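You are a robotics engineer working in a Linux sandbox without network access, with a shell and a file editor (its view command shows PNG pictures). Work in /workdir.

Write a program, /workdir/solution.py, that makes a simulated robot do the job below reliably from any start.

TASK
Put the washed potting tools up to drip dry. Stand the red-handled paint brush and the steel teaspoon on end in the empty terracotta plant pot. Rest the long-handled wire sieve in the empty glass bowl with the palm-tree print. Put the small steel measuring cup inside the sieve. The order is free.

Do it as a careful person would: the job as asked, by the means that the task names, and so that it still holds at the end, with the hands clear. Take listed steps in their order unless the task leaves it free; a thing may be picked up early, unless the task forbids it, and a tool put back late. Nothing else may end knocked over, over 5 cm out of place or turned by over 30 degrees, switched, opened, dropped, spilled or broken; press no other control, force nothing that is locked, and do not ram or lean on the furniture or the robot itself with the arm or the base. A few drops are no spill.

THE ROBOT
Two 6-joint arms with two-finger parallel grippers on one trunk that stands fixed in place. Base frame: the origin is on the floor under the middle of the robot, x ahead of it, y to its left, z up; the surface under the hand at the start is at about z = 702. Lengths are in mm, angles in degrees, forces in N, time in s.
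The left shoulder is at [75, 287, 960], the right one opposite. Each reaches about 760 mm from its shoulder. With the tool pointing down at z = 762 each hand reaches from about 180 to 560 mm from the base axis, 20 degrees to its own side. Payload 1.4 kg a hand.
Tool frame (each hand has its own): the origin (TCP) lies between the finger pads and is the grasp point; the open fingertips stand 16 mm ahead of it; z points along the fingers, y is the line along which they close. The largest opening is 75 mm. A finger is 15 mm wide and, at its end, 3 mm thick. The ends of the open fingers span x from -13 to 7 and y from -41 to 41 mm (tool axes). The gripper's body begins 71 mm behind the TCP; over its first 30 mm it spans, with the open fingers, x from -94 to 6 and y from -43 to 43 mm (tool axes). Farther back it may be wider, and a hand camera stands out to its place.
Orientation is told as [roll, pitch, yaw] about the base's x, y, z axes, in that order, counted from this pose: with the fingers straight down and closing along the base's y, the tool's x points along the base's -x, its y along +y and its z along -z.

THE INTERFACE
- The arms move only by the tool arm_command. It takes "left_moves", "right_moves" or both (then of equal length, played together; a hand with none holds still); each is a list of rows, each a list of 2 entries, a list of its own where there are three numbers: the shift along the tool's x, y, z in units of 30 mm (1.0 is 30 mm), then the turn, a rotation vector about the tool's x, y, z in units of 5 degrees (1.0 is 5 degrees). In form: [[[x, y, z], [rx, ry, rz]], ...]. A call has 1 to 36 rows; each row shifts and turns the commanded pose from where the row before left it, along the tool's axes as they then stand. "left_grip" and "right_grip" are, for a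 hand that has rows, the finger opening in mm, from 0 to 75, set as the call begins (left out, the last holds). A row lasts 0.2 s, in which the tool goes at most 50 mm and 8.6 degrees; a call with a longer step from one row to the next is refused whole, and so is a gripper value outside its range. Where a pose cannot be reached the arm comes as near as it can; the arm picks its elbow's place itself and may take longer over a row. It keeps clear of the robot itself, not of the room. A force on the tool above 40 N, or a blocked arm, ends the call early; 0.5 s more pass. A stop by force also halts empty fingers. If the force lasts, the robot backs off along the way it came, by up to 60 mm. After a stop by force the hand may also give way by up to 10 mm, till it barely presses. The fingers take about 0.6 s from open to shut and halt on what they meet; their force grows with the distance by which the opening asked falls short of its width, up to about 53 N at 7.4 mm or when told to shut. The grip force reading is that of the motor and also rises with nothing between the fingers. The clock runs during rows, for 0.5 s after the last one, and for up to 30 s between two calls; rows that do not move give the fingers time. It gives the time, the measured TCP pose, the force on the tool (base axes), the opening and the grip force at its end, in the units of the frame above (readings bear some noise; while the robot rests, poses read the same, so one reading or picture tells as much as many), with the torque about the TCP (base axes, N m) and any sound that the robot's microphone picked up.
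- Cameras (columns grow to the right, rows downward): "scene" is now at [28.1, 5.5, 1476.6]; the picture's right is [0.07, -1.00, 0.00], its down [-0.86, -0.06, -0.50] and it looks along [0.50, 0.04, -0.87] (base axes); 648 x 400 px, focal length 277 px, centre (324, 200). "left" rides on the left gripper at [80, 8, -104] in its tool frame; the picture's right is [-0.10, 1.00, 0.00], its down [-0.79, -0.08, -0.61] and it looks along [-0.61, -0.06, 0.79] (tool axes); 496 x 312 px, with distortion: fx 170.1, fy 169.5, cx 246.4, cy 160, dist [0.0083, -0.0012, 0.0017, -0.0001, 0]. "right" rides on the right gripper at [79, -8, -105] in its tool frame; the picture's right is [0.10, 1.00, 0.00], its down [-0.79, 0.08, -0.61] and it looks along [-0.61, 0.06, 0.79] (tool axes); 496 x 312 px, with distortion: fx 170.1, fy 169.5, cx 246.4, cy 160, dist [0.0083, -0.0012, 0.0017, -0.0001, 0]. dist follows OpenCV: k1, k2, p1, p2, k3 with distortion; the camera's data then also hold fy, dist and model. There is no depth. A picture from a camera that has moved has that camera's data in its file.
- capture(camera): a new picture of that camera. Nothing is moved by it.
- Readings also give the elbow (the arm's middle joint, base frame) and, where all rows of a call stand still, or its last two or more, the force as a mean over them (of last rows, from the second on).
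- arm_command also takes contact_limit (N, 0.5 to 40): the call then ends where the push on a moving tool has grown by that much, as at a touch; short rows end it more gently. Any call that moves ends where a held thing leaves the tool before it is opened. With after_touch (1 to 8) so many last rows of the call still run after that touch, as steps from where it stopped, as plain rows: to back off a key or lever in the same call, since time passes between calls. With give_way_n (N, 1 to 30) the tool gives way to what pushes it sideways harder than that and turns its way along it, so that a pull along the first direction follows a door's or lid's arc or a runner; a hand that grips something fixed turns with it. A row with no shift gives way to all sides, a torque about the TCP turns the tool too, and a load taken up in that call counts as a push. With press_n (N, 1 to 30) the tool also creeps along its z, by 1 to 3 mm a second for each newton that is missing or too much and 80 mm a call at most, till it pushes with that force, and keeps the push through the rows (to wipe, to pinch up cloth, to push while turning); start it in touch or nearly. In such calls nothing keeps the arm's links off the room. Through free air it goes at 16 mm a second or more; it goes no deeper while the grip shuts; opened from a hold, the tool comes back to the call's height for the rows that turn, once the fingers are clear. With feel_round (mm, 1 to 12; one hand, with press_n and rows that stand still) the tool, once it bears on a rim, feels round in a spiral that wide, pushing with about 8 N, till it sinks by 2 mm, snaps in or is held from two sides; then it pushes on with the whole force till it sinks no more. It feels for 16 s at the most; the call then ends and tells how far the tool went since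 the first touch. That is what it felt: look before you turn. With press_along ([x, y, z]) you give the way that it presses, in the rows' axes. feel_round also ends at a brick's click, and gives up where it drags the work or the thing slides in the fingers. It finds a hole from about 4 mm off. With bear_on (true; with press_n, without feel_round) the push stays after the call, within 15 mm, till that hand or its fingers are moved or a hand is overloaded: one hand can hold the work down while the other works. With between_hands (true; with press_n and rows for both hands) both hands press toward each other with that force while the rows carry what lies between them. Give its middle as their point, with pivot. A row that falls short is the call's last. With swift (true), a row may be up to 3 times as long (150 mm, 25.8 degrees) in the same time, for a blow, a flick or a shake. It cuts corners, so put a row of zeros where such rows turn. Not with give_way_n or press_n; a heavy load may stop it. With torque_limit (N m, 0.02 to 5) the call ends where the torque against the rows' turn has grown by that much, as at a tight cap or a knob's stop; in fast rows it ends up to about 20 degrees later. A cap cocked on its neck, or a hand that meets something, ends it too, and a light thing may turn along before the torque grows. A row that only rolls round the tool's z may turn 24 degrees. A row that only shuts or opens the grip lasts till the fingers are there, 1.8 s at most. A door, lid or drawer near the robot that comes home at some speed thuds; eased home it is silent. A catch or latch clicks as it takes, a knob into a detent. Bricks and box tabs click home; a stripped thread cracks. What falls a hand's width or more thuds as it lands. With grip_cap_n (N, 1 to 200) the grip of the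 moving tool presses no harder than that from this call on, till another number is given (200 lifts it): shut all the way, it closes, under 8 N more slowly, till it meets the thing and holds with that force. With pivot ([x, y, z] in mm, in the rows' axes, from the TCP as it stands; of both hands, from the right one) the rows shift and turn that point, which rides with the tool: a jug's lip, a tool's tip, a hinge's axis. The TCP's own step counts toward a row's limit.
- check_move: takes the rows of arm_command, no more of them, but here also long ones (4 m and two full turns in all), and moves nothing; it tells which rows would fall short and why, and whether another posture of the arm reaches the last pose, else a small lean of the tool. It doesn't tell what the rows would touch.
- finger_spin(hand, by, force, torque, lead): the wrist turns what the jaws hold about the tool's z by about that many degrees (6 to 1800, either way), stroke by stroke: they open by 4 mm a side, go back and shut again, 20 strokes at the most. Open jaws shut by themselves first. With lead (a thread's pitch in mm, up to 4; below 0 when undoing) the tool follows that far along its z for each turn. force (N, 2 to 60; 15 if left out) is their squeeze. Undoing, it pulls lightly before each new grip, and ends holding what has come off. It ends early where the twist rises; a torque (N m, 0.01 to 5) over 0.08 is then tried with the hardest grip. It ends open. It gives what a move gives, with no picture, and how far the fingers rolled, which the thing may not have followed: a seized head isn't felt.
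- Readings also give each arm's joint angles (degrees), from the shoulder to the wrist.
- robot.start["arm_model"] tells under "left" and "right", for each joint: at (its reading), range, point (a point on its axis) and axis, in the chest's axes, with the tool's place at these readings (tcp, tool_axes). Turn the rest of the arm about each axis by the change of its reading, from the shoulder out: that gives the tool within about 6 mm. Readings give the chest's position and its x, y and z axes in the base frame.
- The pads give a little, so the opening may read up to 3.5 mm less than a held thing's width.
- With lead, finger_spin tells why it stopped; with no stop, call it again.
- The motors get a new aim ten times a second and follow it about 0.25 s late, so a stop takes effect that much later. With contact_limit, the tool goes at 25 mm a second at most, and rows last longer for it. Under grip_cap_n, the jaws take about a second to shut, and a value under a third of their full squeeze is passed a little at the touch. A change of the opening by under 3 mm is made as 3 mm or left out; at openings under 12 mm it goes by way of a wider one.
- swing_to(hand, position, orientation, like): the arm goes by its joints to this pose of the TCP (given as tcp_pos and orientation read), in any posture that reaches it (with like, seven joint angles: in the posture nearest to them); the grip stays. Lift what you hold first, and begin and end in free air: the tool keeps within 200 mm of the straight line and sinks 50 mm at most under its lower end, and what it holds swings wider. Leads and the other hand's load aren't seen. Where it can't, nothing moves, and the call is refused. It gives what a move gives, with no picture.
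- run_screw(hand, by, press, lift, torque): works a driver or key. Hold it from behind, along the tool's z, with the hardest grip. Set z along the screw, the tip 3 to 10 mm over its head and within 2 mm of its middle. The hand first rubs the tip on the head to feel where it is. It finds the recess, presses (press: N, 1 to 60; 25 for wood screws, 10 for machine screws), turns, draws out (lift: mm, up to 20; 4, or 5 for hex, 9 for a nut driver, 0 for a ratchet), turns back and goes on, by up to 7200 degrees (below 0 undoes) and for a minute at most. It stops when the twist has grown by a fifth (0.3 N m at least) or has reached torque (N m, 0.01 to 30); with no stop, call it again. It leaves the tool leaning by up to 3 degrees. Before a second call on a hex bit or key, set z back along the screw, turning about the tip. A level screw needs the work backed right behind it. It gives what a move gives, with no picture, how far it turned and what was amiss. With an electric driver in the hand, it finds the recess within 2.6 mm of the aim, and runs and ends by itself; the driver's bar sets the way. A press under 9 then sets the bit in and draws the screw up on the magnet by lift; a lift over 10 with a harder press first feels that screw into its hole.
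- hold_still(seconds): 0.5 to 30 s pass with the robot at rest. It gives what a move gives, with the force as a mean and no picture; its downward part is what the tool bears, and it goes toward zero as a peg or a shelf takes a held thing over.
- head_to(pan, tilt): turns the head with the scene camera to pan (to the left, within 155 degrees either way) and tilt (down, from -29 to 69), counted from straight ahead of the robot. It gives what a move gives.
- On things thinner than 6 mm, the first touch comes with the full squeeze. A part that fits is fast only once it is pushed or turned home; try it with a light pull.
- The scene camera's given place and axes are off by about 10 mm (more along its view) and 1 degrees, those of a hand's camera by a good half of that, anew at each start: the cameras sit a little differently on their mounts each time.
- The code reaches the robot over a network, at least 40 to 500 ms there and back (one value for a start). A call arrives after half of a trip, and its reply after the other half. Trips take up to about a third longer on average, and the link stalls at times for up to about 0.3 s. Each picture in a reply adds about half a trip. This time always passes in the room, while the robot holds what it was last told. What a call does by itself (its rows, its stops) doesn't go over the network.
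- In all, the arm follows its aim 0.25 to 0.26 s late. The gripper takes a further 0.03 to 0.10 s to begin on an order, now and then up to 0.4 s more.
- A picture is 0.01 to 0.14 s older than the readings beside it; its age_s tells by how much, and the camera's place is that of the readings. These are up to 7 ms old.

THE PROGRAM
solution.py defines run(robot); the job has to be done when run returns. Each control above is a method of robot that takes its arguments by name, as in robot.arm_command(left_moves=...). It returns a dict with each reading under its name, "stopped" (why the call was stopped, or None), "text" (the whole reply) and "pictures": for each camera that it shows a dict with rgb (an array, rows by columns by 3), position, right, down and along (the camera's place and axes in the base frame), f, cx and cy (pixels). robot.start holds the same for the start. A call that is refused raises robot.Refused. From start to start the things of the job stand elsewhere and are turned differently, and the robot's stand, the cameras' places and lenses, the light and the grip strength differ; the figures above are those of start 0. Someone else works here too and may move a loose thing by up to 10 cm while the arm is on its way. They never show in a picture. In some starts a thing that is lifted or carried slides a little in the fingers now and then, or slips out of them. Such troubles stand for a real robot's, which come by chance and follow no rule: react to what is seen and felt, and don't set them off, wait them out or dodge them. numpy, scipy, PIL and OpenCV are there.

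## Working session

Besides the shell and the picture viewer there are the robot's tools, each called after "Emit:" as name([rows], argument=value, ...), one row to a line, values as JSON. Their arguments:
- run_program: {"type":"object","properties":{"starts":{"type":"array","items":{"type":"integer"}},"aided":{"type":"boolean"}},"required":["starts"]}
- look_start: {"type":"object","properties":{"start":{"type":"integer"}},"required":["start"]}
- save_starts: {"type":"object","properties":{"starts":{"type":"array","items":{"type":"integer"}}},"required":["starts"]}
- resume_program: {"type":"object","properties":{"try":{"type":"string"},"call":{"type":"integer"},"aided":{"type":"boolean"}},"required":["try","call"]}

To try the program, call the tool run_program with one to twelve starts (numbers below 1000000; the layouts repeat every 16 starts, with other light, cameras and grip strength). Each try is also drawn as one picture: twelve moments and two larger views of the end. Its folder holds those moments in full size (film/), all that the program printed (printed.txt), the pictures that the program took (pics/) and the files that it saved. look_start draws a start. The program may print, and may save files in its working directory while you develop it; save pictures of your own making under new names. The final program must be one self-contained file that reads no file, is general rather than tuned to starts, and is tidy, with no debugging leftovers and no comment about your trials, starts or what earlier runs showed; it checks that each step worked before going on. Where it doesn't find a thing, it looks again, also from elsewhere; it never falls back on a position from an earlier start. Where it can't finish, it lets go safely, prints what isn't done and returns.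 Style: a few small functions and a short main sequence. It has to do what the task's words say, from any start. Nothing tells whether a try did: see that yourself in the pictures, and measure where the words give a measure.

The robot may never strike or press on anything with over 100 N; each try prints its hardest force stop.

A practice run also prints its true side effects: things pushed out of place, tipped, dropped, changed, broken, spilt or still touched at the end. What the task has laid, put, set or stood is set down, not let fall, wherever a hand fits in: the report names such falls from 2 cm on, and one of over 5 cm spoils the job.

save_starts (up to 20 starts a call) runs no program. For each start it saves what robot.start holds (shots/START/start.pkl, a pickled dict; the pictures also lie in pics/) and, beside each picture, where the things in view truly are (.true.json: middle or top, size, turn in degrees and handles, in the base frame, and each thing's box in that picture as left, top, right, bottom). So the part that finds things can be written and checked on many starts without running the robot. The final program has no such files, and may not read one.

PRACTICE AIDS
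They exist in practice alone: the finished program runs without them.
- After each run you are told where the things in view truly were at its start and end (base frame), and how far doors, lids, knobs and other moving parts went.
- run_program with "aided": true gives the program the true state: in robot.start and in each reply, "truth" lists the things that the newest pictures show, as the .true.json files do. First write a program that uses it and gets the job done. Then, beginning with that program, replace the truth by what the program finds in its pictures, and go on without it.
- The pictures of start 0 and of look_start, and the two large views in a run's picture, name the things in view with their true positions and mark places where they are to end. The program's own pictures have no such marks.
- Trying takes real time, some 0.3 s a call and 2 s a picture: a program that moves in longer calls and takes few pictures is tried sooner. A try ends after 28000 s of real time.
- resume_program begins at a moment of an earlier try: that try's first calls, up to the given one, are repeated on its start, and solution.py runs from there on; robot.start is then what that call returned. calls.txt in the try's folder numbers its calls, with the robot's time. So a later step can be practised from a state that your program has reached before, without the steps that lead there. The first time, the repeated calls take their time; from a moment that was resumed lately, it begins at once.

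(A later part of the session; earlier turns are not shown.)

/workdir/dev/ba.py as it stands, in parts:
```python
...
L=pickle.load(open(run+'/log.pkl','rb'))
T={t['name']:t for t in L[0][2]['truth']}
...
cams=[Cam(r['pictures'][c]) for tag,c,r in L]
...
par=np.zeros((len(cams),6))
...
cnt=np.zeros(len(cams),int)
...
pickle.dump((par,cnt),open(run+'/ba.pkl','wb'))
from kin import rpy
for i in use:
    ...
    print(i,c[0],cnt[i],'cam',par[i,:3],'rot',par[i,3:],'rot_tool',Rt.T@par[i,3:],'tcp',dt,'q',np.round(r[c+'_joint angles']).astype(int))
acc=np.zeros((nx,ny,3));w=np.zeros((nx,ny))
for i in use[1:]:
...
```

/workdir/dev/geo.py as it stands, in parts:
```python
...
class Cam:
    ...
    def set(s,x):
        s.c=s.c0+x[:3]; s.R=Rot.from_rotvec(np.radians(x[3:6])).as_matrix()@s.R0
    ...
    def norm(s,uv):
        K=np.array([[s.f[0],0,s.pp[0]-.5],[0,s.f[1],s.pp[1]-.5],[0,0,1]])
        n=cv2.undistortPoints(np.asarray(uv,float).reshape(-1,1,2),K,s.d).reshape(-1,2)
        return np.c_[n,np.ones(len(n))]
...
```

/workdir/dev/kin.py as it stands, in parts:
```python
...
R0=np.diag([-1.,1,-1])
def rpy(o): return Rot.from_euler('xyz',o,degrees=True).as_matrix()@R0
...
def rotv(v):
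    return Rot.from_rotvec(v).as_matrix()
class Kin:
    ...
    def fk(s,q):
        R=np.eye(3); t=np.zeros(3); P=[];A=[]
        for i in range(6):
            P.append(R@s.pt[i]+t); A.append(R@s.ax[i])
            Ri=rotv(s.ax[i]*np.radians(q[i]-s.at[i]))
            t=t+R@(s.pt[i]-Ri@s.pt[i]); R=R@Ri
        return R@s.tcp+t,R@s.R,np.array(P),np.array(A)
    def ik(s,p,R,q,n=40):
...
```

View /tmp/a.png

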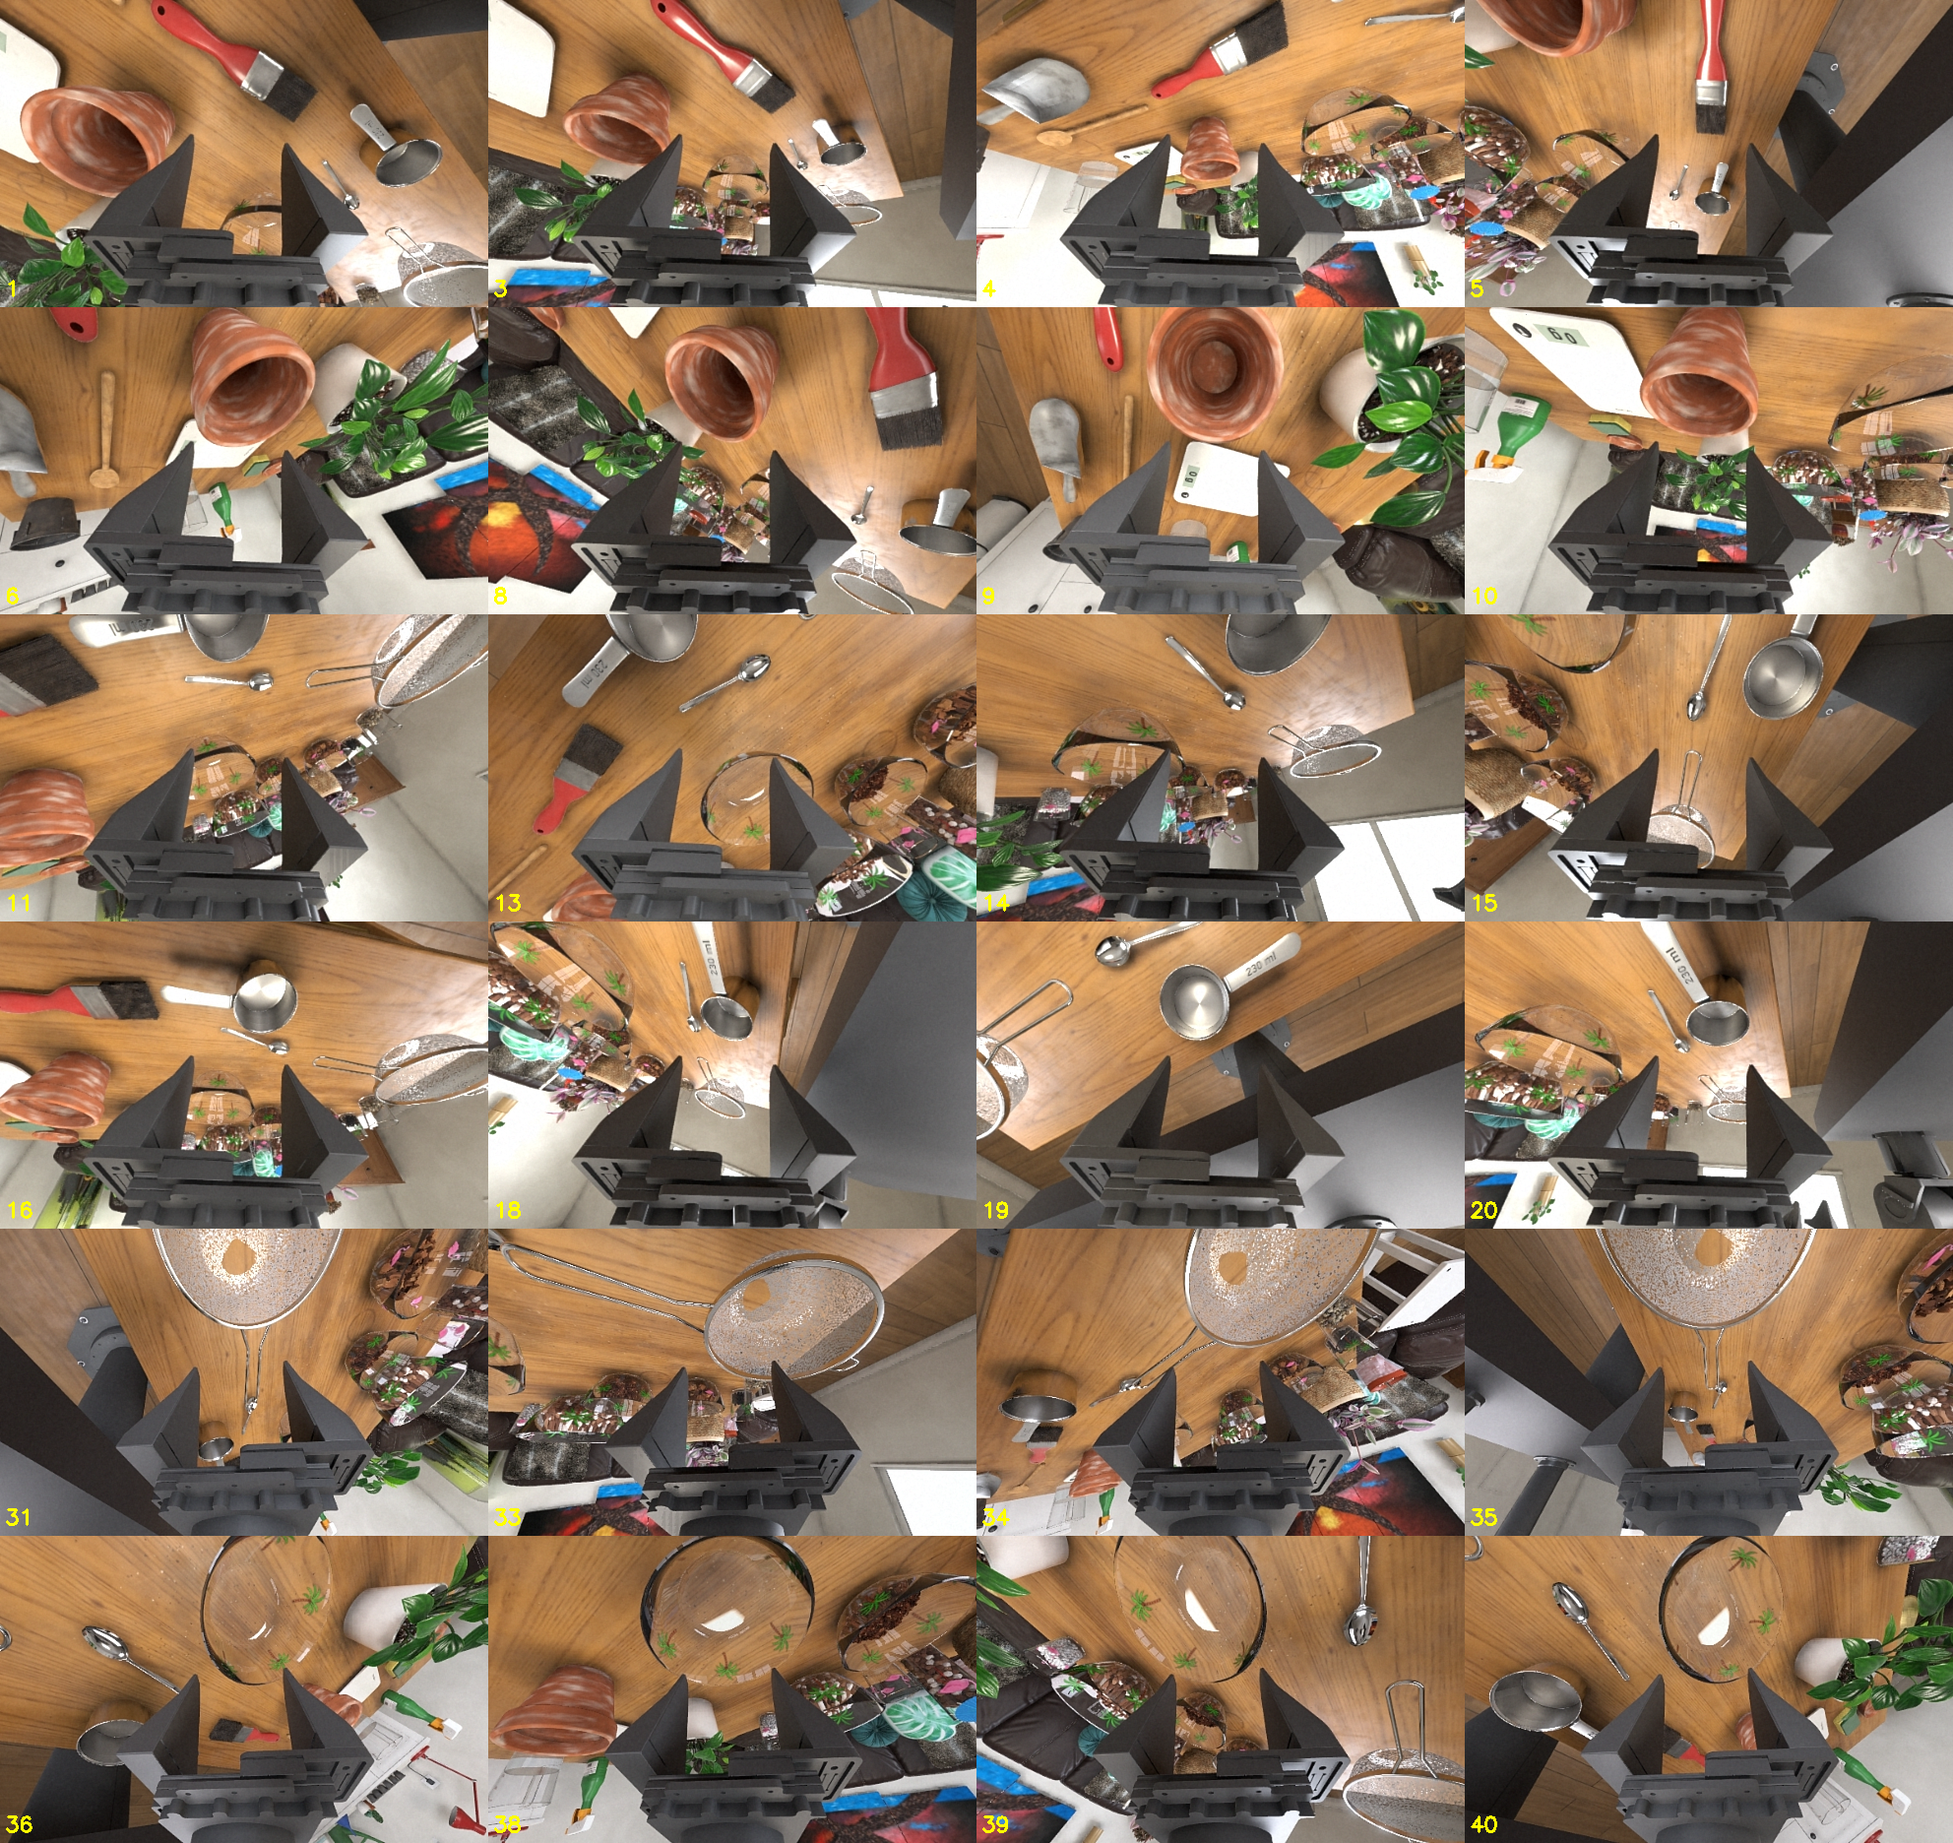

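```bash
cd /workdir; python3 - <<'EOF'
s=open('dev/ba.py').read()
a=s.index('from kin import rpy'); b=s.index('acc=np.zeros')
s=s[:a]+'''from kin import rpy,Kin
st=pickle.load(open('shots/0/start.pkl','rb'))
HE={}
for h in('left','right'):
    c=Cam(st['pictures'][h]); Rt=rpy(st[h+'_orientation']); HE[h]=(c.R.T@(st[h+'_tcp_pos']-c.c),c.R.T@Rt,Kin(st,h))
for i in use:
    tag,c,r=L[i]; C=cams[i]
    if c=='scene': print('scene',par[i],cnt[i]); continue
    t,Rc,k=HE[c]; Rt=C.R0@Rc; p=C.c0+C.R0@t; q,e=k.ik(p,Rt,[0,30,80,50,90,0],100)
    print(i,c[0],cnt[i],'cam',par[i,:3],'rot',par[i,3:],'tool',Rt.T@par[i,3:],'tcp',C.c+C.R@t-p,'q',np.round(q).astype(int))
'''+s[b:]
open('dev/ba.py','w').write(s)
EOF
(python3 dev/ba.py runs/003_start4 > /tmp/ba4.txt &  python3 dev/ba.py runs/003_start11; wait); cat /tmp/ba4.txt
```

```text
0 2048 [0.27, 0.53, 1.01]
1 3340 [0.12, 0.26, 0.55]
2 3708 [0.1, 0.21, 0.41]
3 3729 [0.1, 0.2, 0.37]
scene [ 0.6 -8.1  6.5 -0.5 -0.1  1. ] 635
1 r 301 cam [ -4.9   1.7 -10.8] rot [ 1.4 -3.4 -0. ] tool [ 0.7 -3.6  0.3] tcp [ 1.8  4.4 -6.8] q [25 38 86 65 94 -9]
3 r 317 cam [-0.9  1.8 -3.9] rot [ 0.8 -3.   0.1] tool [ 1.3 -2.8 -0.5] tcp [2.9 3.  1.2] q [ 16   0 128  37  83 -24]
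4 r 281 cam [ 3.   0.2 -1.6] rot [ 1.6 -3.3  0.1] tool [-2.6 -2.3  0.9] tcp [6.4 2.  3.8] q [ 28 -11 138  35 107  50]
5 r 349 cam [-6.8  0.  -3.5] rot [ 1.5 -2.7 -0.2] tool [ 2.8 -1.3  0.4] tcp [-1.7  2.7 -1.1] q [ 35   2 127  43  94 -59]
6 r 33 cam [ 0.6 -1.9 -0.3] rot [-0.3 -4.3  0.2] tool [-3.6 -2.2  0.6] tcp [ 4.8 -1.9  6.4] q [  2  11 124  17 103  63]
8 r 308 cam [-3.   1.3 -1.3] rot [ 0.9 -2.9 -0.1] tool [ 2.1 -2.2  0.6] tcp [0.5 2.2 4.2] q [ 17   8 125  17  99 -43]
9 r 28 cam [ 1.6 -4.8 -6.1] rot [-0.7 -3.3  0.2] tool [-3.  -1.5 -0.3] tcp [ 7.9 -6.1 -3.7] q [-8 46 63 73 88 68]
10 r 49 cam [ 2.1  0.2 -0.5] rot [ 0.8 -3.2  0.1] tool [-0.6 -3.1  0.8] tcp [4.2 0.9 6.4] q [ 11  12 120  15 102   8]
11 r 376 cam [-1.9  2.4 -2.6] rot [ 1.7 -2.8 -0.1] tool [-2.2 -2.5 -0.2] tcp [1.3 4.2 3.6] q [ 43  17 112  24  90  52]
13 r 389 cam [-5.8 -0.1 -7.5] rot [ 0.9 -3.4  0.1] tool [-2.8 -1.8 -0.9] tcp [ 1.1  1.8 -4.4] q [32 48 68 61 77 76]
14 r 26 cam [-1.1  1.5  0.1] rot [ 1.9 -1.4  0.4] tool [-1.1 -2.1 -0.4] tcp [-0.6  3.7  5.1] q [ 44  24 111  14  85  15]
15 r 358 cam [-12.4   0.4 -10.6] rot [ 2.  -1.7 -0.1] tool [ 1.9 -1.8  0.6] tcp [-9.   4.1 -7.7] q [ 62  61  39  76 101 -34]
16 r 387 cam [-5.1  4.6 -7.5] rot [ 2.  -2.5  0.2] tool [-1.9 -2.7  0.1] tcp [-1.6  7.8 -2.3] q [ 53  23 101  46  98  49]
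18 r 0 cam [0. 0. 0.] rot [0. 0. 0.] tool [0. 0. 0.] tcp [0. 0. 0.] q [ 66   4 131  16 100 -15]
19 r 219 cam [-12.2  -1.2  -5.6] rot [ 1.7 -1.4 -0.3] tool [2.1 0.2 0.7] tcp [-9.2  2.6 -6.2] q [ 74  35  91  58 100 -72]
20 r 76 cam [-4.6  0.7 -1.6] rot [ 2.5 -1.5  0.8] tool [-0.4 -2.9 -0.8] tcp [-4.5  4.   4.3] q [ 52  15 121  20  86  -5]
21 l 292 cam [5.8 1.9 3.7] rot [0.3 3.6 2.2] tool [-1.1  2.2 -3.4] tcp [ 2.6  6.  -2.8] q [ 32  -4 138  20  75  39]
23 l 320 cam [9.5 3.1 2. ] rot [3.2 1.8 3.1] tool [ 3.3  1.2 -3.3] tcp [9.2 5.4 1. ] q [ 62  41  78  67  86 -64]
24 l 168 cam [5.3 3.7 5.3] rot [1.7 3.7 2.2] tool [ 1.2  2.8 -3.4] tcp [ 4.3  7.3 -0.1] q [ 41  23 106  38  73 -12]
25 l 179 cam [ 3.1 -0.1  3.3] rot [0.6 4.  1.8] tool [-0.2  2.6 -3.6] tcp [ 1.8  3.1 -3.5] q [ 27   0 138  16  64  12]
26 l 127 cam [2.2 2.8 4.1] rot [-0.2  3.6  2. ] tool [ 0.4  2.8 -3. ] tcp [ 0.6  6.  -2. ] q [ 29  10 127  16  82   9]
28 l 199 cam [3.  4.9 1.8] rot [1.9 3.8 2.8] tool [ 3.3  0.9 -3.6] tcp [2.4 6.  0.7] q [ 37  22 102  48  78 -70]
29 l 102 cam [ 0.4 -0.5  1.7] rot [1.7 4.2 1.7] tool [ 2.4  3.1 -2.8] tcp [ 0.4  2.  -4.5] q [ 34  -1 142   5  78 -40]
30 l 377 cam [ 8.1 -0.1  6.3] rot [1.  2.7 3.1] tool [ 1.2  2.7 -3. ] tcp [5.6 4.6 3.1] q [38 57 48 78 90 -2]
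31 l 232 cam [ 0.8 -6.5 -2.8] rot [-0.9  3.6  2.2] tool [ 3.6  0.1 -2.5] tcp [-2.1 -6.7 -3.6] q [ 12 -17 150  23  94 -78]
33 l 16 cam [-1.1 -3.   1. ] rot [-3.6  1.7  0.9] tool [ 1.9  3.  -2. ] tcp [-3.2 -4.6 -5. ] q [  0  -1 141  12 103  19]
34 l 213 cam [-1.1 -7.   0.9] rot [-2.   3.2  2.1] tool [ 2.6  2.2 -2.8] tcp [-2.7 -5.4 -3.1] q [  4 -10 145  16  93 -34]
35 l 279 cam [ 0.  -7.   0.8] rot [-0.7  3.7  2.5] tool [ 3.  -0.8 -3.3] tcp [-0.8 -8.4  2.7] q [ -4  12 113  56  77 -95]
36 l 216 cam [ 3.9  4.1 -4.6] rot [1.7 3.9 2.3] tool [ 4.   0.  -2.6] tcp [ 1.1  6.1 -6. ] q [ 42  26 109  14  90 -90]
38 l 172 cam [1.8 1.7 3.9] rot [0.3 3.4 1.9] tool [ 0.7  3.3 -1.9] tcp [-0.4  5.4 -2.3] q [ 38  59  45  53 101   5]
39 l 149 cam [ 4.2  0.6 -1.3] rot [0.2 2.8 2.2] tool [-2.8  0.3 -2.2] tcp [-2.1  4.1 -5.1] q [27 33 95 27 94 85]
40 l 285 cam [ 5.1  2.7 -2. ] rot [1.8 3.  2.6] tool [ 3.8  1.2 -1.8] tcp [ 2.8  6.3 -4.7] q [ 50  37  85  36 107 -70]
0 2314 [0.2, 0.38, 0.72]
1 3333 [0.1, 0.23, 0.44]
2 3535 [0.09, 0.2, 0.38]
3 3576 [0.09, 0.19, 0.36]
scene [ 9.4 10.4 -8.7 -0.8  1.1  0.4] 605
1 r 278 cam [-3.5 -0.2 -3.1] rot [-0.7 -3.4  0.7] tool [-3.1 -1.5 -1. ] tcp [ 4.  -1.4 -0.7] q [ -3  15 113  55  84  73]
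3 r 212 cam [ 0.5  0.3 -2. ] rot [ 1.  -2.9  0. ] tool [ 2.8 -1.1  0.7] tcp [5.1 1.9 2.2] q [ 63 -11 147  32 120 -26]
4 r 401 cam [-2.3 -1.1 -7.1] rot [ 0.2 -3.6  0.8] tool [-2.1 -3.1 -0. ] tcp [ 4.9 -0.  -3.6] q [16 39 80 74 98 50]
5 r 354 cam [-3.9 -0.9 -5.6] rot [-0.8 -3.5  0.8] tool [-2.  -2.9 -1.2] tcp [ 4.  -2.2 -2.7] q [-4 34 94 63 81 48]
6 r 264 cam [ 2.9 -4.4  0.8] rot [-0.6 -3.  -0.1] tool [ 2.6 -1.5 -0.9] tcp [ 6.1 -5.1  4.1] q [ 12  22 101  30  82 -38]
8 r 60 cam [ 2.3 -1.7 -1.7] rot [-0.6 -2.9  0.3] tool [ 1.2 -2.6 -1. ] tcp [ 4.3 -1.7  3.6] q [ 11  20 107  21  87  -7]
9 r 137 cam [-2.6 -1.5 -4.8] rot [-0.7 -3.   0.6] tool [-1.8 -2.2 -1.4] tcp [ 3.  -1.9 -0.3] q [-4 45 66 61 77 47]
10 r 144 cam [-0.7  0.4 -0.4] rot [-0.5 -3.1  0.2] tool [-3.  -0.6 -0.3] tcp [ 4.6 -0.3  2.6] q [ 4 25 96 45 92 89]
11 r 174 cam [ 1.   1.3 -2. ] rot [ 0.2 -2.8 -0.2] tool [ 2.7 -1.  -0.2] tcp [4.8 1.4 1.3] q [ 57  30  95  31 107 -21]
13 r 125 cam [ 1.3  0.9 -3.3] rot [ 0.  -2.8  0.1] tool [ 1.3 -2.3 -0.8] tcp [3.6 1.1 1.5] q [ 45  26 104  21  97  10]
14 r 447 cam [-3.2  1.6 -6.4] rot [ 0.1 -3.4  0.4] tool [-1.8 -2.8 -1. ] tcp [ 2.   2.4 -0.4] q [34 35 86 41 90 63]
15 r 257 cam [-1.4  1.5 -3. ] rot [ 0.4 -3.2  0.1] tool [-2.7 -1.6 -0.4] tcp [2.4 2.3 2.5] q [ 41  18 120  13 102  88]
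16 r 82 cam [ 1.3 -0.3 -0.2] rot [ 1.4 -3.7  0. ] tool [ 3.7  0.7 -1.2] tcp [6.4 1.6 0.3] q [ 62   7 132  14  90 -63]
18 r 0 cam [0. 0. 0.] rot [0. 0. 0.] tool [0. 0. 0.] tcp [0. 0. 0.] q [ 65   9 129  10 101 -19]
19 r 110 cam [ 1.4  1.5 -3.2] rot [ 0.5 -3.   0.2] tool [ 2.7 -1.3 -0.8] tcp [ 5.2  2.2 -0.7] q [ 57  27 100  36  91 -18]
20 r 71 cam [ 3.5 -0.5  0.5] rot [ 0.7 -2.9 -0.2] tool [ 2.8 -0.6 -0.8] tcp [7.1 0.3 2.4] q [ 59  13 122  18  89 -35]
21 l 183 cam [7.9 5.2 3.8] rot [ 0.6 -1.7  2.8] tool [-2.3  1.3 -2.1] tcp [15.4  5.8  2.5] q [ 52  15 118  29  84 -45]
23 l 373 cam [-1.3  2.7 -1.7] rot [ 0.4 -2.3  2.4] tool [-1.7 -1.3 -2.6] tcp [3.8 7.1 1.5] q [ 54  38  77  65 102  24]
24 l 418 cam [-5.2 -3.  -0.4] rot [ 1.  -1.2  2.2] tool [-0.4 -1.8 -2. ] tcp [-3.6  1.9  1.6] q [ 33  24 107  42  85  58]
25 l 420 cam [ 0.8  3.1 -0.7] rot [ 0.5 -2.3  2.6] tool [-2.1 -0.8 -2.7] tcp [7.1 7.1 1.6] q [ 55  40  76  62 100   9]
26 l 332 cam [ 7.9 -0.2  4.8] rot [-0.1 -2.5  2.1] tool [-1.9  1.  -2.6] tcp [15.2 -1.1  4.2] q [ 54  58  49  76 103 -58]
28 l 229 cam [-5.1 -7.2  1. ] rot [ 0.  -0.6  2.2] tool [ 0.4 -1.2 -1.9] tcp [-5.9 -3.9  1.9] q [ 27  17 120  21  90  83]
29 l 290 cam [-4.5 -9.1  1.2] rot [ 0.4 -0.9  2.3] tool [ 0.5 -1.3 -2. ] tcp [-5.2 -5.7  2.6] q [ 27  22 104  40  89  87]
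30 l 200 cam [0.1 5.7 1.1] rot [ 0.  -0.9  2.8] tool [-1.8 -0.4 -2.3] tcp [ 4.5 10.3  2.5] q [ 40  23 108  22  95  -1]
31 l 151 cam [0.3 4.4 4.7] rot [-0.2 -1.5  2.5] tool [-1.7 -0.3 -2.4] tcp [5.6 7.3 6.8] q [ 19  29  94  38  95 -39]
33 l 74 cam [ -2.6 -11.8   2.6] rot [-0.4 -0.9  2.2] tool [ 0.6 -0.5 -2.3] tcp [ -4.7 -10.2   2.8] q [  3  15 116  28  96  82]
34 l 50 cam [4.4 2.7 4.9] rot [ 1.1 -2.   3.1] tool [-2.4  1.4 -2.7] tcp [12.7  3.3  2.5] q [ 13  43  72  64  79 -86]
35 l 47 cam [1.8 2.6 4.2] rot [-0.4 -2.   2.8] tool [-2.3  0.8 -2.5] tcp [9.4 3.6 5.9] q [ 20  19 118  19  91 -73]
36 l 263 cam [5.3 8.4 1.4] rot [-0.1 -0.9  2.8] tool [-1.7  0.4 -2.3] tcp [11.5 10.1  2.2] q [ 34  55  48  53  87 -46]
38 l 109 cam [-6.1 -3.1 -1.9] rot [0.5 0.2 2.3] tool [-0.9 -1.2 -1.8] tcp [-5.3  1.9 -2.5] q [14 45 74 34 67 36]
39 l 147 cam [-5.9 -1.4 -1.6] rot [ 0.3 -0.4  2.5] tool [-0.3 -1.5 -2.1] tcp [-5.3  3.6 -1. ] q [18 55 52 50 76 48]
40 l 145 cam [-3.8 -6.2  0.3] rot [ 0.5 -0.5  2.6] tool [ 0.  -1.5 -2.3] tcp [-4.7 -1.6  1.3] q [20 62 36 66 84 70]
```

```bash
cd /workdir; cat > dev/fitmodel.py <<'EOF'
import sys; sys.path.insert(0,'dev')
from geo import *
from kin import *
from scipy.optimize import least_squares
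st=pickle.load(open('shots/0/start.pkl','rb'))
for run in ('runs/003_start11','runs/003_start4'):
  L=pickle.load(open(run+'/log.pkl','rb')); par,cnt=pickle.load(open(run+'/ba.pkl','rb'))
  for h in('right','left'):
    c=Cam(st['pictures'][h]); Rt=rpy(st[h+'_orientation']); k=Kin(st,h); tc=Rt.T@(c.c-st[h+'_tcp_pos']); Rc=Rt.T@c.R
    D=[]
    for i,(tag,cn,r) in enumerate(L):
        if cn!=h or cnt[i]<45: continue
        C=Cam(r['pictures'][h]); C.set(par[i]); R=C.R0@Rc.T; p=C.c0-R@tc
        q,e=k.ik(p,R,[0,30,80,50,90,0],100); D.append((q,p,R,C))
    def model(name,x,q,p,R):
        if name=='joints':
            p0,R0_,_,_=k.fk(q); p1,R1,_,_=k.fk(q+x[6:12]); p=p+p1-p0; R=R1@R0_.T@R; p=p+x[12:15]
        if name in('plane','plane+'):
            Z=rotv(k.ax[0]*np.radians(q[0])); R=rotv(Z@np.radians(x[6:9]))@R; p=p+Z@x[9:12]+x[12:15]
            if name=='plane+':
                rad=np.hypot(p[0]-60,abs(p[1])-300 if False else p[1]-k.pt[0][1])/100-4
                p=p+Z@x[15:18]*rad; R=rotv(Z@np.radians([0,x[18]*rad,0]))@R
        return p+R@(tc+x[:3]),R@rotv(np.radians(x[3:6]))@Rc
    for name,n in (('joints',15),('plane',15),('plane+',19)):
        def res(x):
            o=[]
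            for q,p,R,C in D:
                cp,cR=model(name,x,q,p,R); o.append(np.r_[cp-C.c,4*np.degrees(Rot.from_matrix(cR@C.R.T).as_rotvec())])
            return np.r_[np.ravel(o),x*0.1]
        s=least_squares(res,np.zeros(n)); r=s.fun[:-n].reshape(-1,6)
        print(run[-7:],h,name,'rms',np.sqrt((r**2).mean(0))/[1,1,1,4,4,4],'he',s.x[:6],'x',s.x[6:])
EOF
python3 dev/fitmodel.py
```

```text
start11 right joints rms [1.1 1.5 1.1 0.3 0.3 0.3] he [-1.6  0.9  1.1 -0.5 -0.2 -0.6] x [ 0.7  0.8  0.8 -4.4  0.8  1.2 -8.4 -8.2  5.9]
start11 right plane rms [1.5 1.9 3.6 0.3 0.3 0.3] he [-3.3  2.5  4.8 -0.5 -0.3  0.6] x [-0.8 -2.7  0.5  7.4  1.9  1.4 -7.6 -5.4  1.4]
start11 right plane+ rms [0.8 1.8 3.3 0.3 0.3 0.3] he [-3.5  2.9  4.4 -0.5 -0.3  0.6] x [-0.8 -2.7  0.5  5.6  0.6  0.8 -7.7 -3.4  0.8 -2.   1.6 -2.1  0.3]
start11 left joints rms [0.9 1.7 0.9 0.4 0.2 0.2] he [-1.4  0.4 -5.3  0.6  0.  -1.6] x [-0.6 -0.   0.4  2.7 -0.4  0.5 10.8 -6.3 -3. ]
start11 left plane rms [0.7 1.6 2.4 0.4 0.2 0.2] he [-1.3 -1.6 -5.3  0.7 -0.  -2.4] x [ -0.2   3.    0.3 -18.    1.1  -3.6  16.   -7.2  -3.6]
start11 left plane+ rms [0.6 1.5 2.3 0.4 0.2 0.2] he [-1.1 -2.  -5.9  0.7 -0.  -2.6] x [ -0.1   3.1   0.1 -17.2   2.6  -3.9  14.6  -8.   -3.9  -1.2   0.6  -0.5   0.3]
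_start4 right joints rms [0.9 0.8 1.7 0.5 0.4 0.2] he [ 2.5 -0.4 -1.6 -0.2  0.6  0.1] x [ 0.  -0.8  0.5 -2.9  1.5 -0.9 -3.6  0.1 -3.7]
_start4 right plane rms [0.9 1.1 2.5 0.5 0.3 0.3] he [ 0.8 -2.3  1.1 -0.2  0.5 -1.1] x [-1.5 -3.  -0.7  6.5 -2.8  1.4 -2.2 -0.8  1.4]
_start4 right plane+ rms [0.7 1.1 2.3 0.5 0.3 0.3] he [ 1.  -3.2  0.2 -0.2  0.5 -1.3] x [-1.4 -3.  -1.   7.1 -2.3  1.  -2.1 -1.   1.  -0.1  0.5  1.3  0.3]
_start4 left joints rms [1.1 1.6 1.6 0.4 0.3 0.2] he [ 7.5  2.  -3.5 -0.6  0.3 -2.8] x [-0.2 -0.1  0.9 -1.9  1.1 -0.7  0.7 -5.   3.1]
_start4 left plane rms [0.8 1.3 1.8 0.4 0.3 0.2] he [ 6.8  2.4 -5.  -0.5  0.3 -2.7] x [ 1.4 -1.  -0.  -2.5  4.4 -0.4  5.6 -7.3 -0.4]
_start4 left plane+ rms [0.6 1.2 1.8 0.4 0.3 0.2] he [ 6.8  2.2 -4.1 -0.5  0.3 -2.7] x [ 1.4 -1.  -0.1 -3.5  4.5  0.1  5.8 -8.1  0.1  0.3  1.1 -0.4 -0.1]
```

```bash
cd /workdir; python3 - <<'EOF'
import sys; sys.path.insert(0,'dev')
from kin import *
import pickle
np.set_printoptions(precision=1,suppress=True)
d=pickle.load(open('shots/0/start.pkl','rb')); k=Kin(d,'right')
for p,q in (([276.5, -256.7, 933.3],[11.0, -1.3, 116.4, 64.1, 89.6, 0.1]),([357.2, -22.4, 864.8],[43.0, 42.7, 72.0, 64.3, 90.0, 0.3]),([201.6, -473.2, 1009.1],[-50.3, -1.1,99.0, 81.7, 90.5, -0.3])):
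    print(k.fk(q)[0]-p)
for s in range(1,16,3):
    e=pickle.load(open(f'shots/{s}/start.pkl','rb'))
    q=np.array(e['right_joint angles'])[k.idx]; c=e['pictures']['right']; R=rpy(e['right_orientation'])
    print(k.fk(q)[0]-e['right_tcp_pos'],R.T@(c['position']-e['right_tcp_pos']),c['cx'],c['cy'],c['dist'].tolist(), e['pictures']['scene']['cx'],e['pictures']['scene']['cy'])
EOF
mkdir -p src; cat > src/a_base.py <<'EOF'
"""Puts the potting tools up to dry: brush and teaspoon on end in the plant pot, the sieve in
the palm-print bowl and the measuring cup in the sieve.  Lengths in mm, angles in degrees.
Poses are 4 x 4 matrices in the base frame."""
import itertools

import cv2
import numpy as np
from scipy.optimize import least_squares
from scipy.spatial.transform import Rotation

TABLE = 702.0
SIDE = {"left": 1, "right": -1}


# ---------------------------------------------------------------- geometry

def pose(shift=(0, 0, 0), turn=(0, 0, 0)):
    """The pose with this shift and this rotation vector."""
    T = np.eye(4)
    T[:3, :3] = cv2.Rodrigues(np.radians(np.array(turn, float)))[0]
    T[:3, 3] = shift
    return T


def placed(x, y, yaw=0.0, z=TABLE):
    return pose((x, y, z), (0, 0, yaw))


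def inverse(T):
    return np.linalg.inv(T)


def moved(T, points):
    return np.asarray(points, float) @ T[:3, :3].T + T[:3, 3]


def turn_of(T):
    return np.degrees(cv2.Rodrigues(T[:3, :3])[0].ravel())


def heading(v):
    return np.degrees(np.arctan2(v[1], v[0]))


def ring(radius, z=0.0, n=36, x=0.0):
    a = np.linspace(0, 2 * np.pi, n, endpoint=False)
    return np.c_[x + radius * np.cos(a), radius * np.sin(a), np.full(n, z)]


class Linkage:
    """Forward and inverse kinematics of one arm, with the errors of its readings."""
    JOINTS = [0, 1, 3, 4, 5, 6]

    def __init__(self, start, hand):
        model = start["arm_model"][hand]
        chest = pose(start["chest position"])
        chest[:3, :3] = np.transpose(start["chest axes"])
        self.at, self.range, points, axes = (
            np.array(model[k], float)[self.JOINTS] for k in ("at", "range", "point", "axis"))
        self.points = moved(chest, points)
        self.axes = axes @ chest[:3, :3].T / np.linalg.norm(axes, axis=1)[:, None]
        tool = pose(model["tcp"])
        tool[:3, :3] = Rotation.from_matrix(np.transpose(model["tool_axes"])).as_matrix()
        self.tool = chest @ tool
        self.errors = np.zeros(15)  # joint zeros, shift of the base, the camera on its mount

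    def frames(self, q):
        T, out = np.eye(4), []
        for point, axis, angle in zip(self.points, self.axes, q - self.at):
            step = pose(turn=axis * angle)
            step[:3, 3] = point - step[:3, :3] @ point
            T = T @ step
            out.append(T)
        return out

    def read(self, q):
        """The tool's pose as the robot reads it."""
        return self.frames(q)[-1] @ self.tool

    def true(self, q):
        """The tool's pose as it really is."""
        return pose(self.errors[6:9]) @ self.read(q + self.errors[:6])
EOF
cat > src/b_cam.py <<'EOF'


# ---------------------------------------------------------------- cameras

class View:
    """One picture and the pose of its camera."""

    def __init__(self, picture, hand=None, q=None):
        self.rgb, self.hand, self.q = np.asarray(picture["rgb"]), hand, q
        axes = np.transpose([picture["right"], picture["down"], picture["along"]])
        self.given = pose(picture["position"])
        self.given[:3, :3] = Rotation.from_matrix(axes).as_matrix()
        self.pose = self.given
        self.focal = np.array([picture["f"], picture.get("fy", picture["f"])])
        self.centre = np.array([picture["cx"], picture["cy"]]) - 0.5
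        self.dist = np.array(picture.get("dist", np.zeros(5)), float)

    def rays(self, points):
        local = (points - self.pose[:3, 3]) @ self.pose[:3, :3]
        return local / np.maximum(local[..., 2:], 1)

    def pixels(self, points):
        x, y, _ = np.moveaxis(np.clip(self.rays(points), -2, 2), -1, 0)
        k1, k2, p1, p2, _ = self.dist
        r = x * x + y * y
        bent = np.stack([2 * p1 * x * y + p2 * (r + 2 * x * x), 2 * p2 * x * y + p1 * (r + 2 * y * y)], -1)
        return (np.stack([x, y], -1) * (1 + k1 * r + k2 * r * r)[..., None] + bent) * self.focal + self.centre

    def sample(self, image, points):
        """The image's values where a two-dimensional array of points appears."""
        return cv2.remap(image, self.pixels(points).astype(np.float32), None, cv2.INTER_LINEAR)


def table_grid(step, z=TABLE):
    x, y = np.meshgrid(np.arange(150, 850, step), np.arange(-600, 600, step), indexing="ij")
    return np.stack([x, y, np.full(x.shape, z)], -1).astype(float)


def blur(image, sigma):
    return cv2.GaussianBlur(image, (0, 0), sigma)


def grain(view, grid):
    """The wood grain seen from straight above, and where it is seen well."""
    rgb = view.rgb.astype(np.float32) + 3
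    red, green, blue = np.moveaxis(np.log(blur(rgb, 1.2)), -1, 0)
    wood = (red - green > 0.08) & (green - blue > 0.7 * (red - green)) & (red > np.log(50))
    if view.hand:
        wood[int(0.72 * len(wood)):] = False
    wood = cv2.erode(wood.astype(np.float32), np.ones((5, 5)), borderValue=0)
    offset = grid - view.pose[:3, 3]
    steep = np.hypot(offset[..., 0], offset[..., 1]) < 1.3 * -offset[..., 2]
    seen = ((view.sample(wood, grid) > 0.99) & steep).astype(np.float32)
    light = view.sample(np.log(rgb.sum(2)), grid) * seen
    fine, coarse = (blur(light, s) / (blur(seen, s) + 1e-4) for s in (0.8, 5))
    return np.clip(fine - coarse, -0.08, 0.08) * seen, seen


def grain_matches(views, reach, step=1.5, half=18):
    """Rays of two views that meet on the table: (view, other view, ray, other ray)."""
    grid = table_grid(step)
    maps = [grain(view, grid) for view in views]
    full = [cv2.blur(seen, (2 * half + 1,) * 2) > 0.85 for _, seen in maps]
    far, found = half + int(reach / step), []
    for i, j in itertools.combinations(range(len(views)), 2):
        for r, c in np.argwhere((full[i] & full[j])[far:-far:half, far:-far:half]) * half + far:
            score = cv2.matchTemplate(maps[j][0][r - far:r + far + 1, c - far:c + far + 1],
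                                      maps[i][0][r - half:r + half + 1, c - half:c + half + 1],
                                      cv2.TM_CCOEFF_NORMED)
            a, b = np.unravel_index(score.argmax(), score.shape)
            if score[a, b] > 0.5 and 0 < min(a, b) and max(a, b) < len(score) - 1:
                peak = [(s[0] - s[2]) / (2 * (s[0] - 2 * s[1] + s[2]) - 1e-9)
                        for s in (score[a - 1:a + 2, b], score[a, b - 1:b + 2])]
                shift = np.r_[np.add([a, b], peak) - (far - half), 0] * step
                found.append((i, j, views[i].rays(grid[r, c]), views[j].rays(grid[r, c] + shift)))
    return [np.array(column) for column in zip(*found)]


def aim(view, links, head_error):
    """The pose of a view's camera, corrected for the errors that are known."""
    if not view.hand:
        return view.given @ pose(head_error[:3], head_error[3:])
    link = links[view.hand]
    mount = inverse(link.read(view.q)) @ view.given
    return link.true(view.q) @ mount @ pose(link.errors[9:12], link.errors[12:])


def calibrate(views, links):
    """Finds the errors of both arms and of the head camera that make the wood grain agree in
    all views.  Returns the head camera's error and the share of matches that agree."""
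    arm_spread = [1.5, 1.5, 1.5, 3, 2, 2, 8, 8, 8, 4, 4, 4, 0.5, 0.5, 0.5]
    play = [[1.2] * 3 + [0.3] * 3 if view.hand else [0.01] * 6 for view in views]
    spread = np.r_[arm_spread, arm_spread, [8] * 3, [0.8] * 3, np.ravel(play)]

    def apply(x):
        x = x * spread
        links["left"].errors, links["right"].errors = x[:15], x[15:30]
        for view, own in zip(views, x[36:].reshape(-1, 6)):
            view.pose = aim(view, links, x[30:36]) @ pose(own[:3], own[3:])
        return np.array([view.pose for view in views])

    def gaps(x):
        poses, spots = apply(x), []
        for index, rays in ((first, rays_first), (second, rays_second)):
            eye, way = poses[index, :3, 3], np.einsum("nij,nj->ni", poses[index, :3, :3], rays)
            spots.append(eye[:, :2] + way[:, :2] * (TABLE - eye[:, 2:]) / way[:, 2:])
        return (spots[0] - spots[1]) * [1, 0.5]

    def misfit(x):
        gap = gaps(x)
        return np.r_[(gap / np.sqrt(1 + (gap ** 2).sum(1, keepdims=True) / (reach / 5) ** 2)).ravel(), x]

    x = np.zeros(len(spread))
    for reach in (36, 15, 6):
        first, second, rays_first, rays_second = grain_matches(views, reach)
        x = least_squares(misfit, x, max_nfev=15).x
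    return (x * spread)[30:36], np.sum(np.linalg.norm(gaps(x), axis=1) < 1), len(first)
EOF
cat > dev/load2.py <<'EOF'
import pickle,time,sys
exec(open('/workdir/src/a_base.py').read()); exec(open('/workdir/src/b_cam.py').read())
sys.path.insert(0,'/workdir/dev'); import kin
np.set_printoptions(precision=1,suppress=True,linewidth=170)
st=pickle.load(open('/workdir/shots/0/start.pkl','rb'))
def load2(run):
    L=pickle.load(open(run+'/log.pkl','rb')); V=[]
    for tag,cn,r in L:
        if cn=='scene': V.append(View(r['pictures'][cn])); continue
        s=View(st['pictures'][cn]); k=kin.Kin(st,cn); T=pose(st[cn+'_tcp_pos']); T[:3,:3]=kin.rpy(st[cn+'_orientation'])
        v=View(r['pictures'][cn],cn); T=v.given@inverse(s.given)@T
        v.q,e=k.ik(T[:3,3],T[:3,:3],[0,30,80,50,90,0],100); V.append(v)
    return L,V,{h:Linkage(st,h) for h in SIDE}
EOF
cat > dev/cal2.py <<'EOF'
exec(open('/workdir/dev/load2.py').read())
run=sys.argv[1]; L,V,links=load2(run)
use=[V[0]]+[v for v in V if v.hand]
t=time.time(); head,good,n=calibrate(use,links); print(time.time()-t,head,good,n); 
for h in links: print(links[h].errors)
for v in V:
    if not v.hand: v.pose=aim(v,links,head)
pickle.dump(([v.pose for v in V],{h:links[h].errors for h in links},head),open(run+'/cal.pkl','wb'))
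EOF
export OMP_NUM_THREADS=1; python3 dev/cal2.py runs/003_start11 & python3 dev/cal2.py runs/003_start4; wait
```

```text
[-0.2 -0.   0.5]
[0.2 0.  0.6]
[-0.2  0.1  0.3]
[-0.  -0.1 -0.1] [  80.1   -7.5 -104.7] 246.4 160.0 [0.0083, -0.0012, 0.0017, -0.0001, 0.0] 324.0 200.0
[-0.1  0.2  0.4] [  79.5   -7.9 -105. ] 246.4 160.0 [0.0083, -0.0012, 0.0017, -0.0001, 0.0] 324.0 200.0
[0.  0.3 0.3] [  78.8   -8.1 -105. ] 246.4 160.0 [0.0083, -0.0012, 0.0017, -0.0001, 0.0] 324.0 200.0
[-0.2  0.1  0.1] [  79.6   -7.2 -104.9] 246.4 160.0 [0.0083, -0.0012, 0.0017, -0.0001, 0.0] 324.0 200.0
[ 0.3 -0.1  0.2] [  79.1   -7.2 -104.8] 246.4 160.0 [0.0083, -0.0012, 0.0017, -0.0001, 0.0] 324.0 200.0
104.4287338256836 [-8.  -3.4  7.6 -1.3  0.5 -0.7] 5249 5900
[  0.1   0.3   0.8  -1.8   1.1   1.9  -0.1  -5.3   4.5   6.6  -4.3 -10.   -0.    0.7   0.1]
[-0.1 -0.5  0.9 -3.3  1.3 -0.9 -6.9 -2.6 -0.6 -0.5 -2.1 -4.   0.3  0.2  0.1]
124.39640879631042 [  2.5  -6.2 -11.8  -0.   -0.2  -0.8] 4967 5629
[-0.3  0.3  0.6  2.3 -0.5  1.9 12.4  2.8  0.3  3.3  4.4 -5.5  0.  -0.3 -0.5]
[  0.3   0.6   0.3  -3.9   0.6   0.5 -11.2  -0.4   3.7   2.6   0.4   0.8  -0.2   0.2   0.1]
```

```bash
cd /workdir; cat > dev/view_obj.py <<'EOF'
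exec(open('/workdir/dev/load2.py').read())
def loadcal(run):
    L,V,links=load2(run); P,E,head=pickle.load(open(run+'/cal.pkl','rb'))
    for v,p in zip(V,P): v.pose=p
    for h in links: links[h].errors=E[h]
    return L,V,links,{t['name']:t for t in L[0][2]['truth']}
def top(v,T,z,lx,ly,s=3,zf=None):
    x,y=np.meshgrid(np.arange(-lx,lx,1/s),np.arange(ly,-ly,-1/s))
    P=moved(T,np.stack([x,y,np.full(x.shape,z) if zf is None else zf(x,y)],-1))
    im=cv2.remap(v.rgb[:,:,::-1].copy(),v.pixels(P).astype(np.float32),None,cv2.INTER_CUBIC)
    for gx in range(-(lx//10)*10,lx,10):
        for gy in range(-(ly//10)*10,ly+1,10):
            cv2.circle(im,(int((gx+lx)*s),int((ly-gy)*s)),2 if gx%50==0 and gy%50==0 else 0,(255,255,0),-1)
    return im
EOF
python3 - <<'EOF'
exec(open('/workdir/dev/view_obj.py').read())
L,V,links,T=loadcal('runs/003_start11'); L4,V4,links4,T4=loadcal('runs/003_start4')
F=lambda t:placed(*t['centre'][:2],t['yaw'])
rows=[]
rows.append(np.hstack([top(V[i],F(T['paint brush']),10,120,35) for i in (1,0)]))
rows.append(np.hstack([top(V4[i],F(T4['paint brush']),10,120,35) for i in (1,4)]))
rows.append(np.hstack([top(V[i],F(T['teaspoon']),7,80,22,4.5) for i in (13,30)]))
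rows.append(np.hstack([top(V4[i],F(T4['teaspoon']),7,80,22,4.5) for i in (14,26)]))
rows.append(np.hstack([top(V[i],F(T['measuring cup']),51,90,45,4) for i in (19,23)]))
rows.append(np.hstack([top(V4[i],F(T4['measuring cup']),51,90,45,4) for i in (23,0)]))
cv2.imwrite('/tmp/a.png',np.vstack(rows))
EOF
```

```text
(no output)
```

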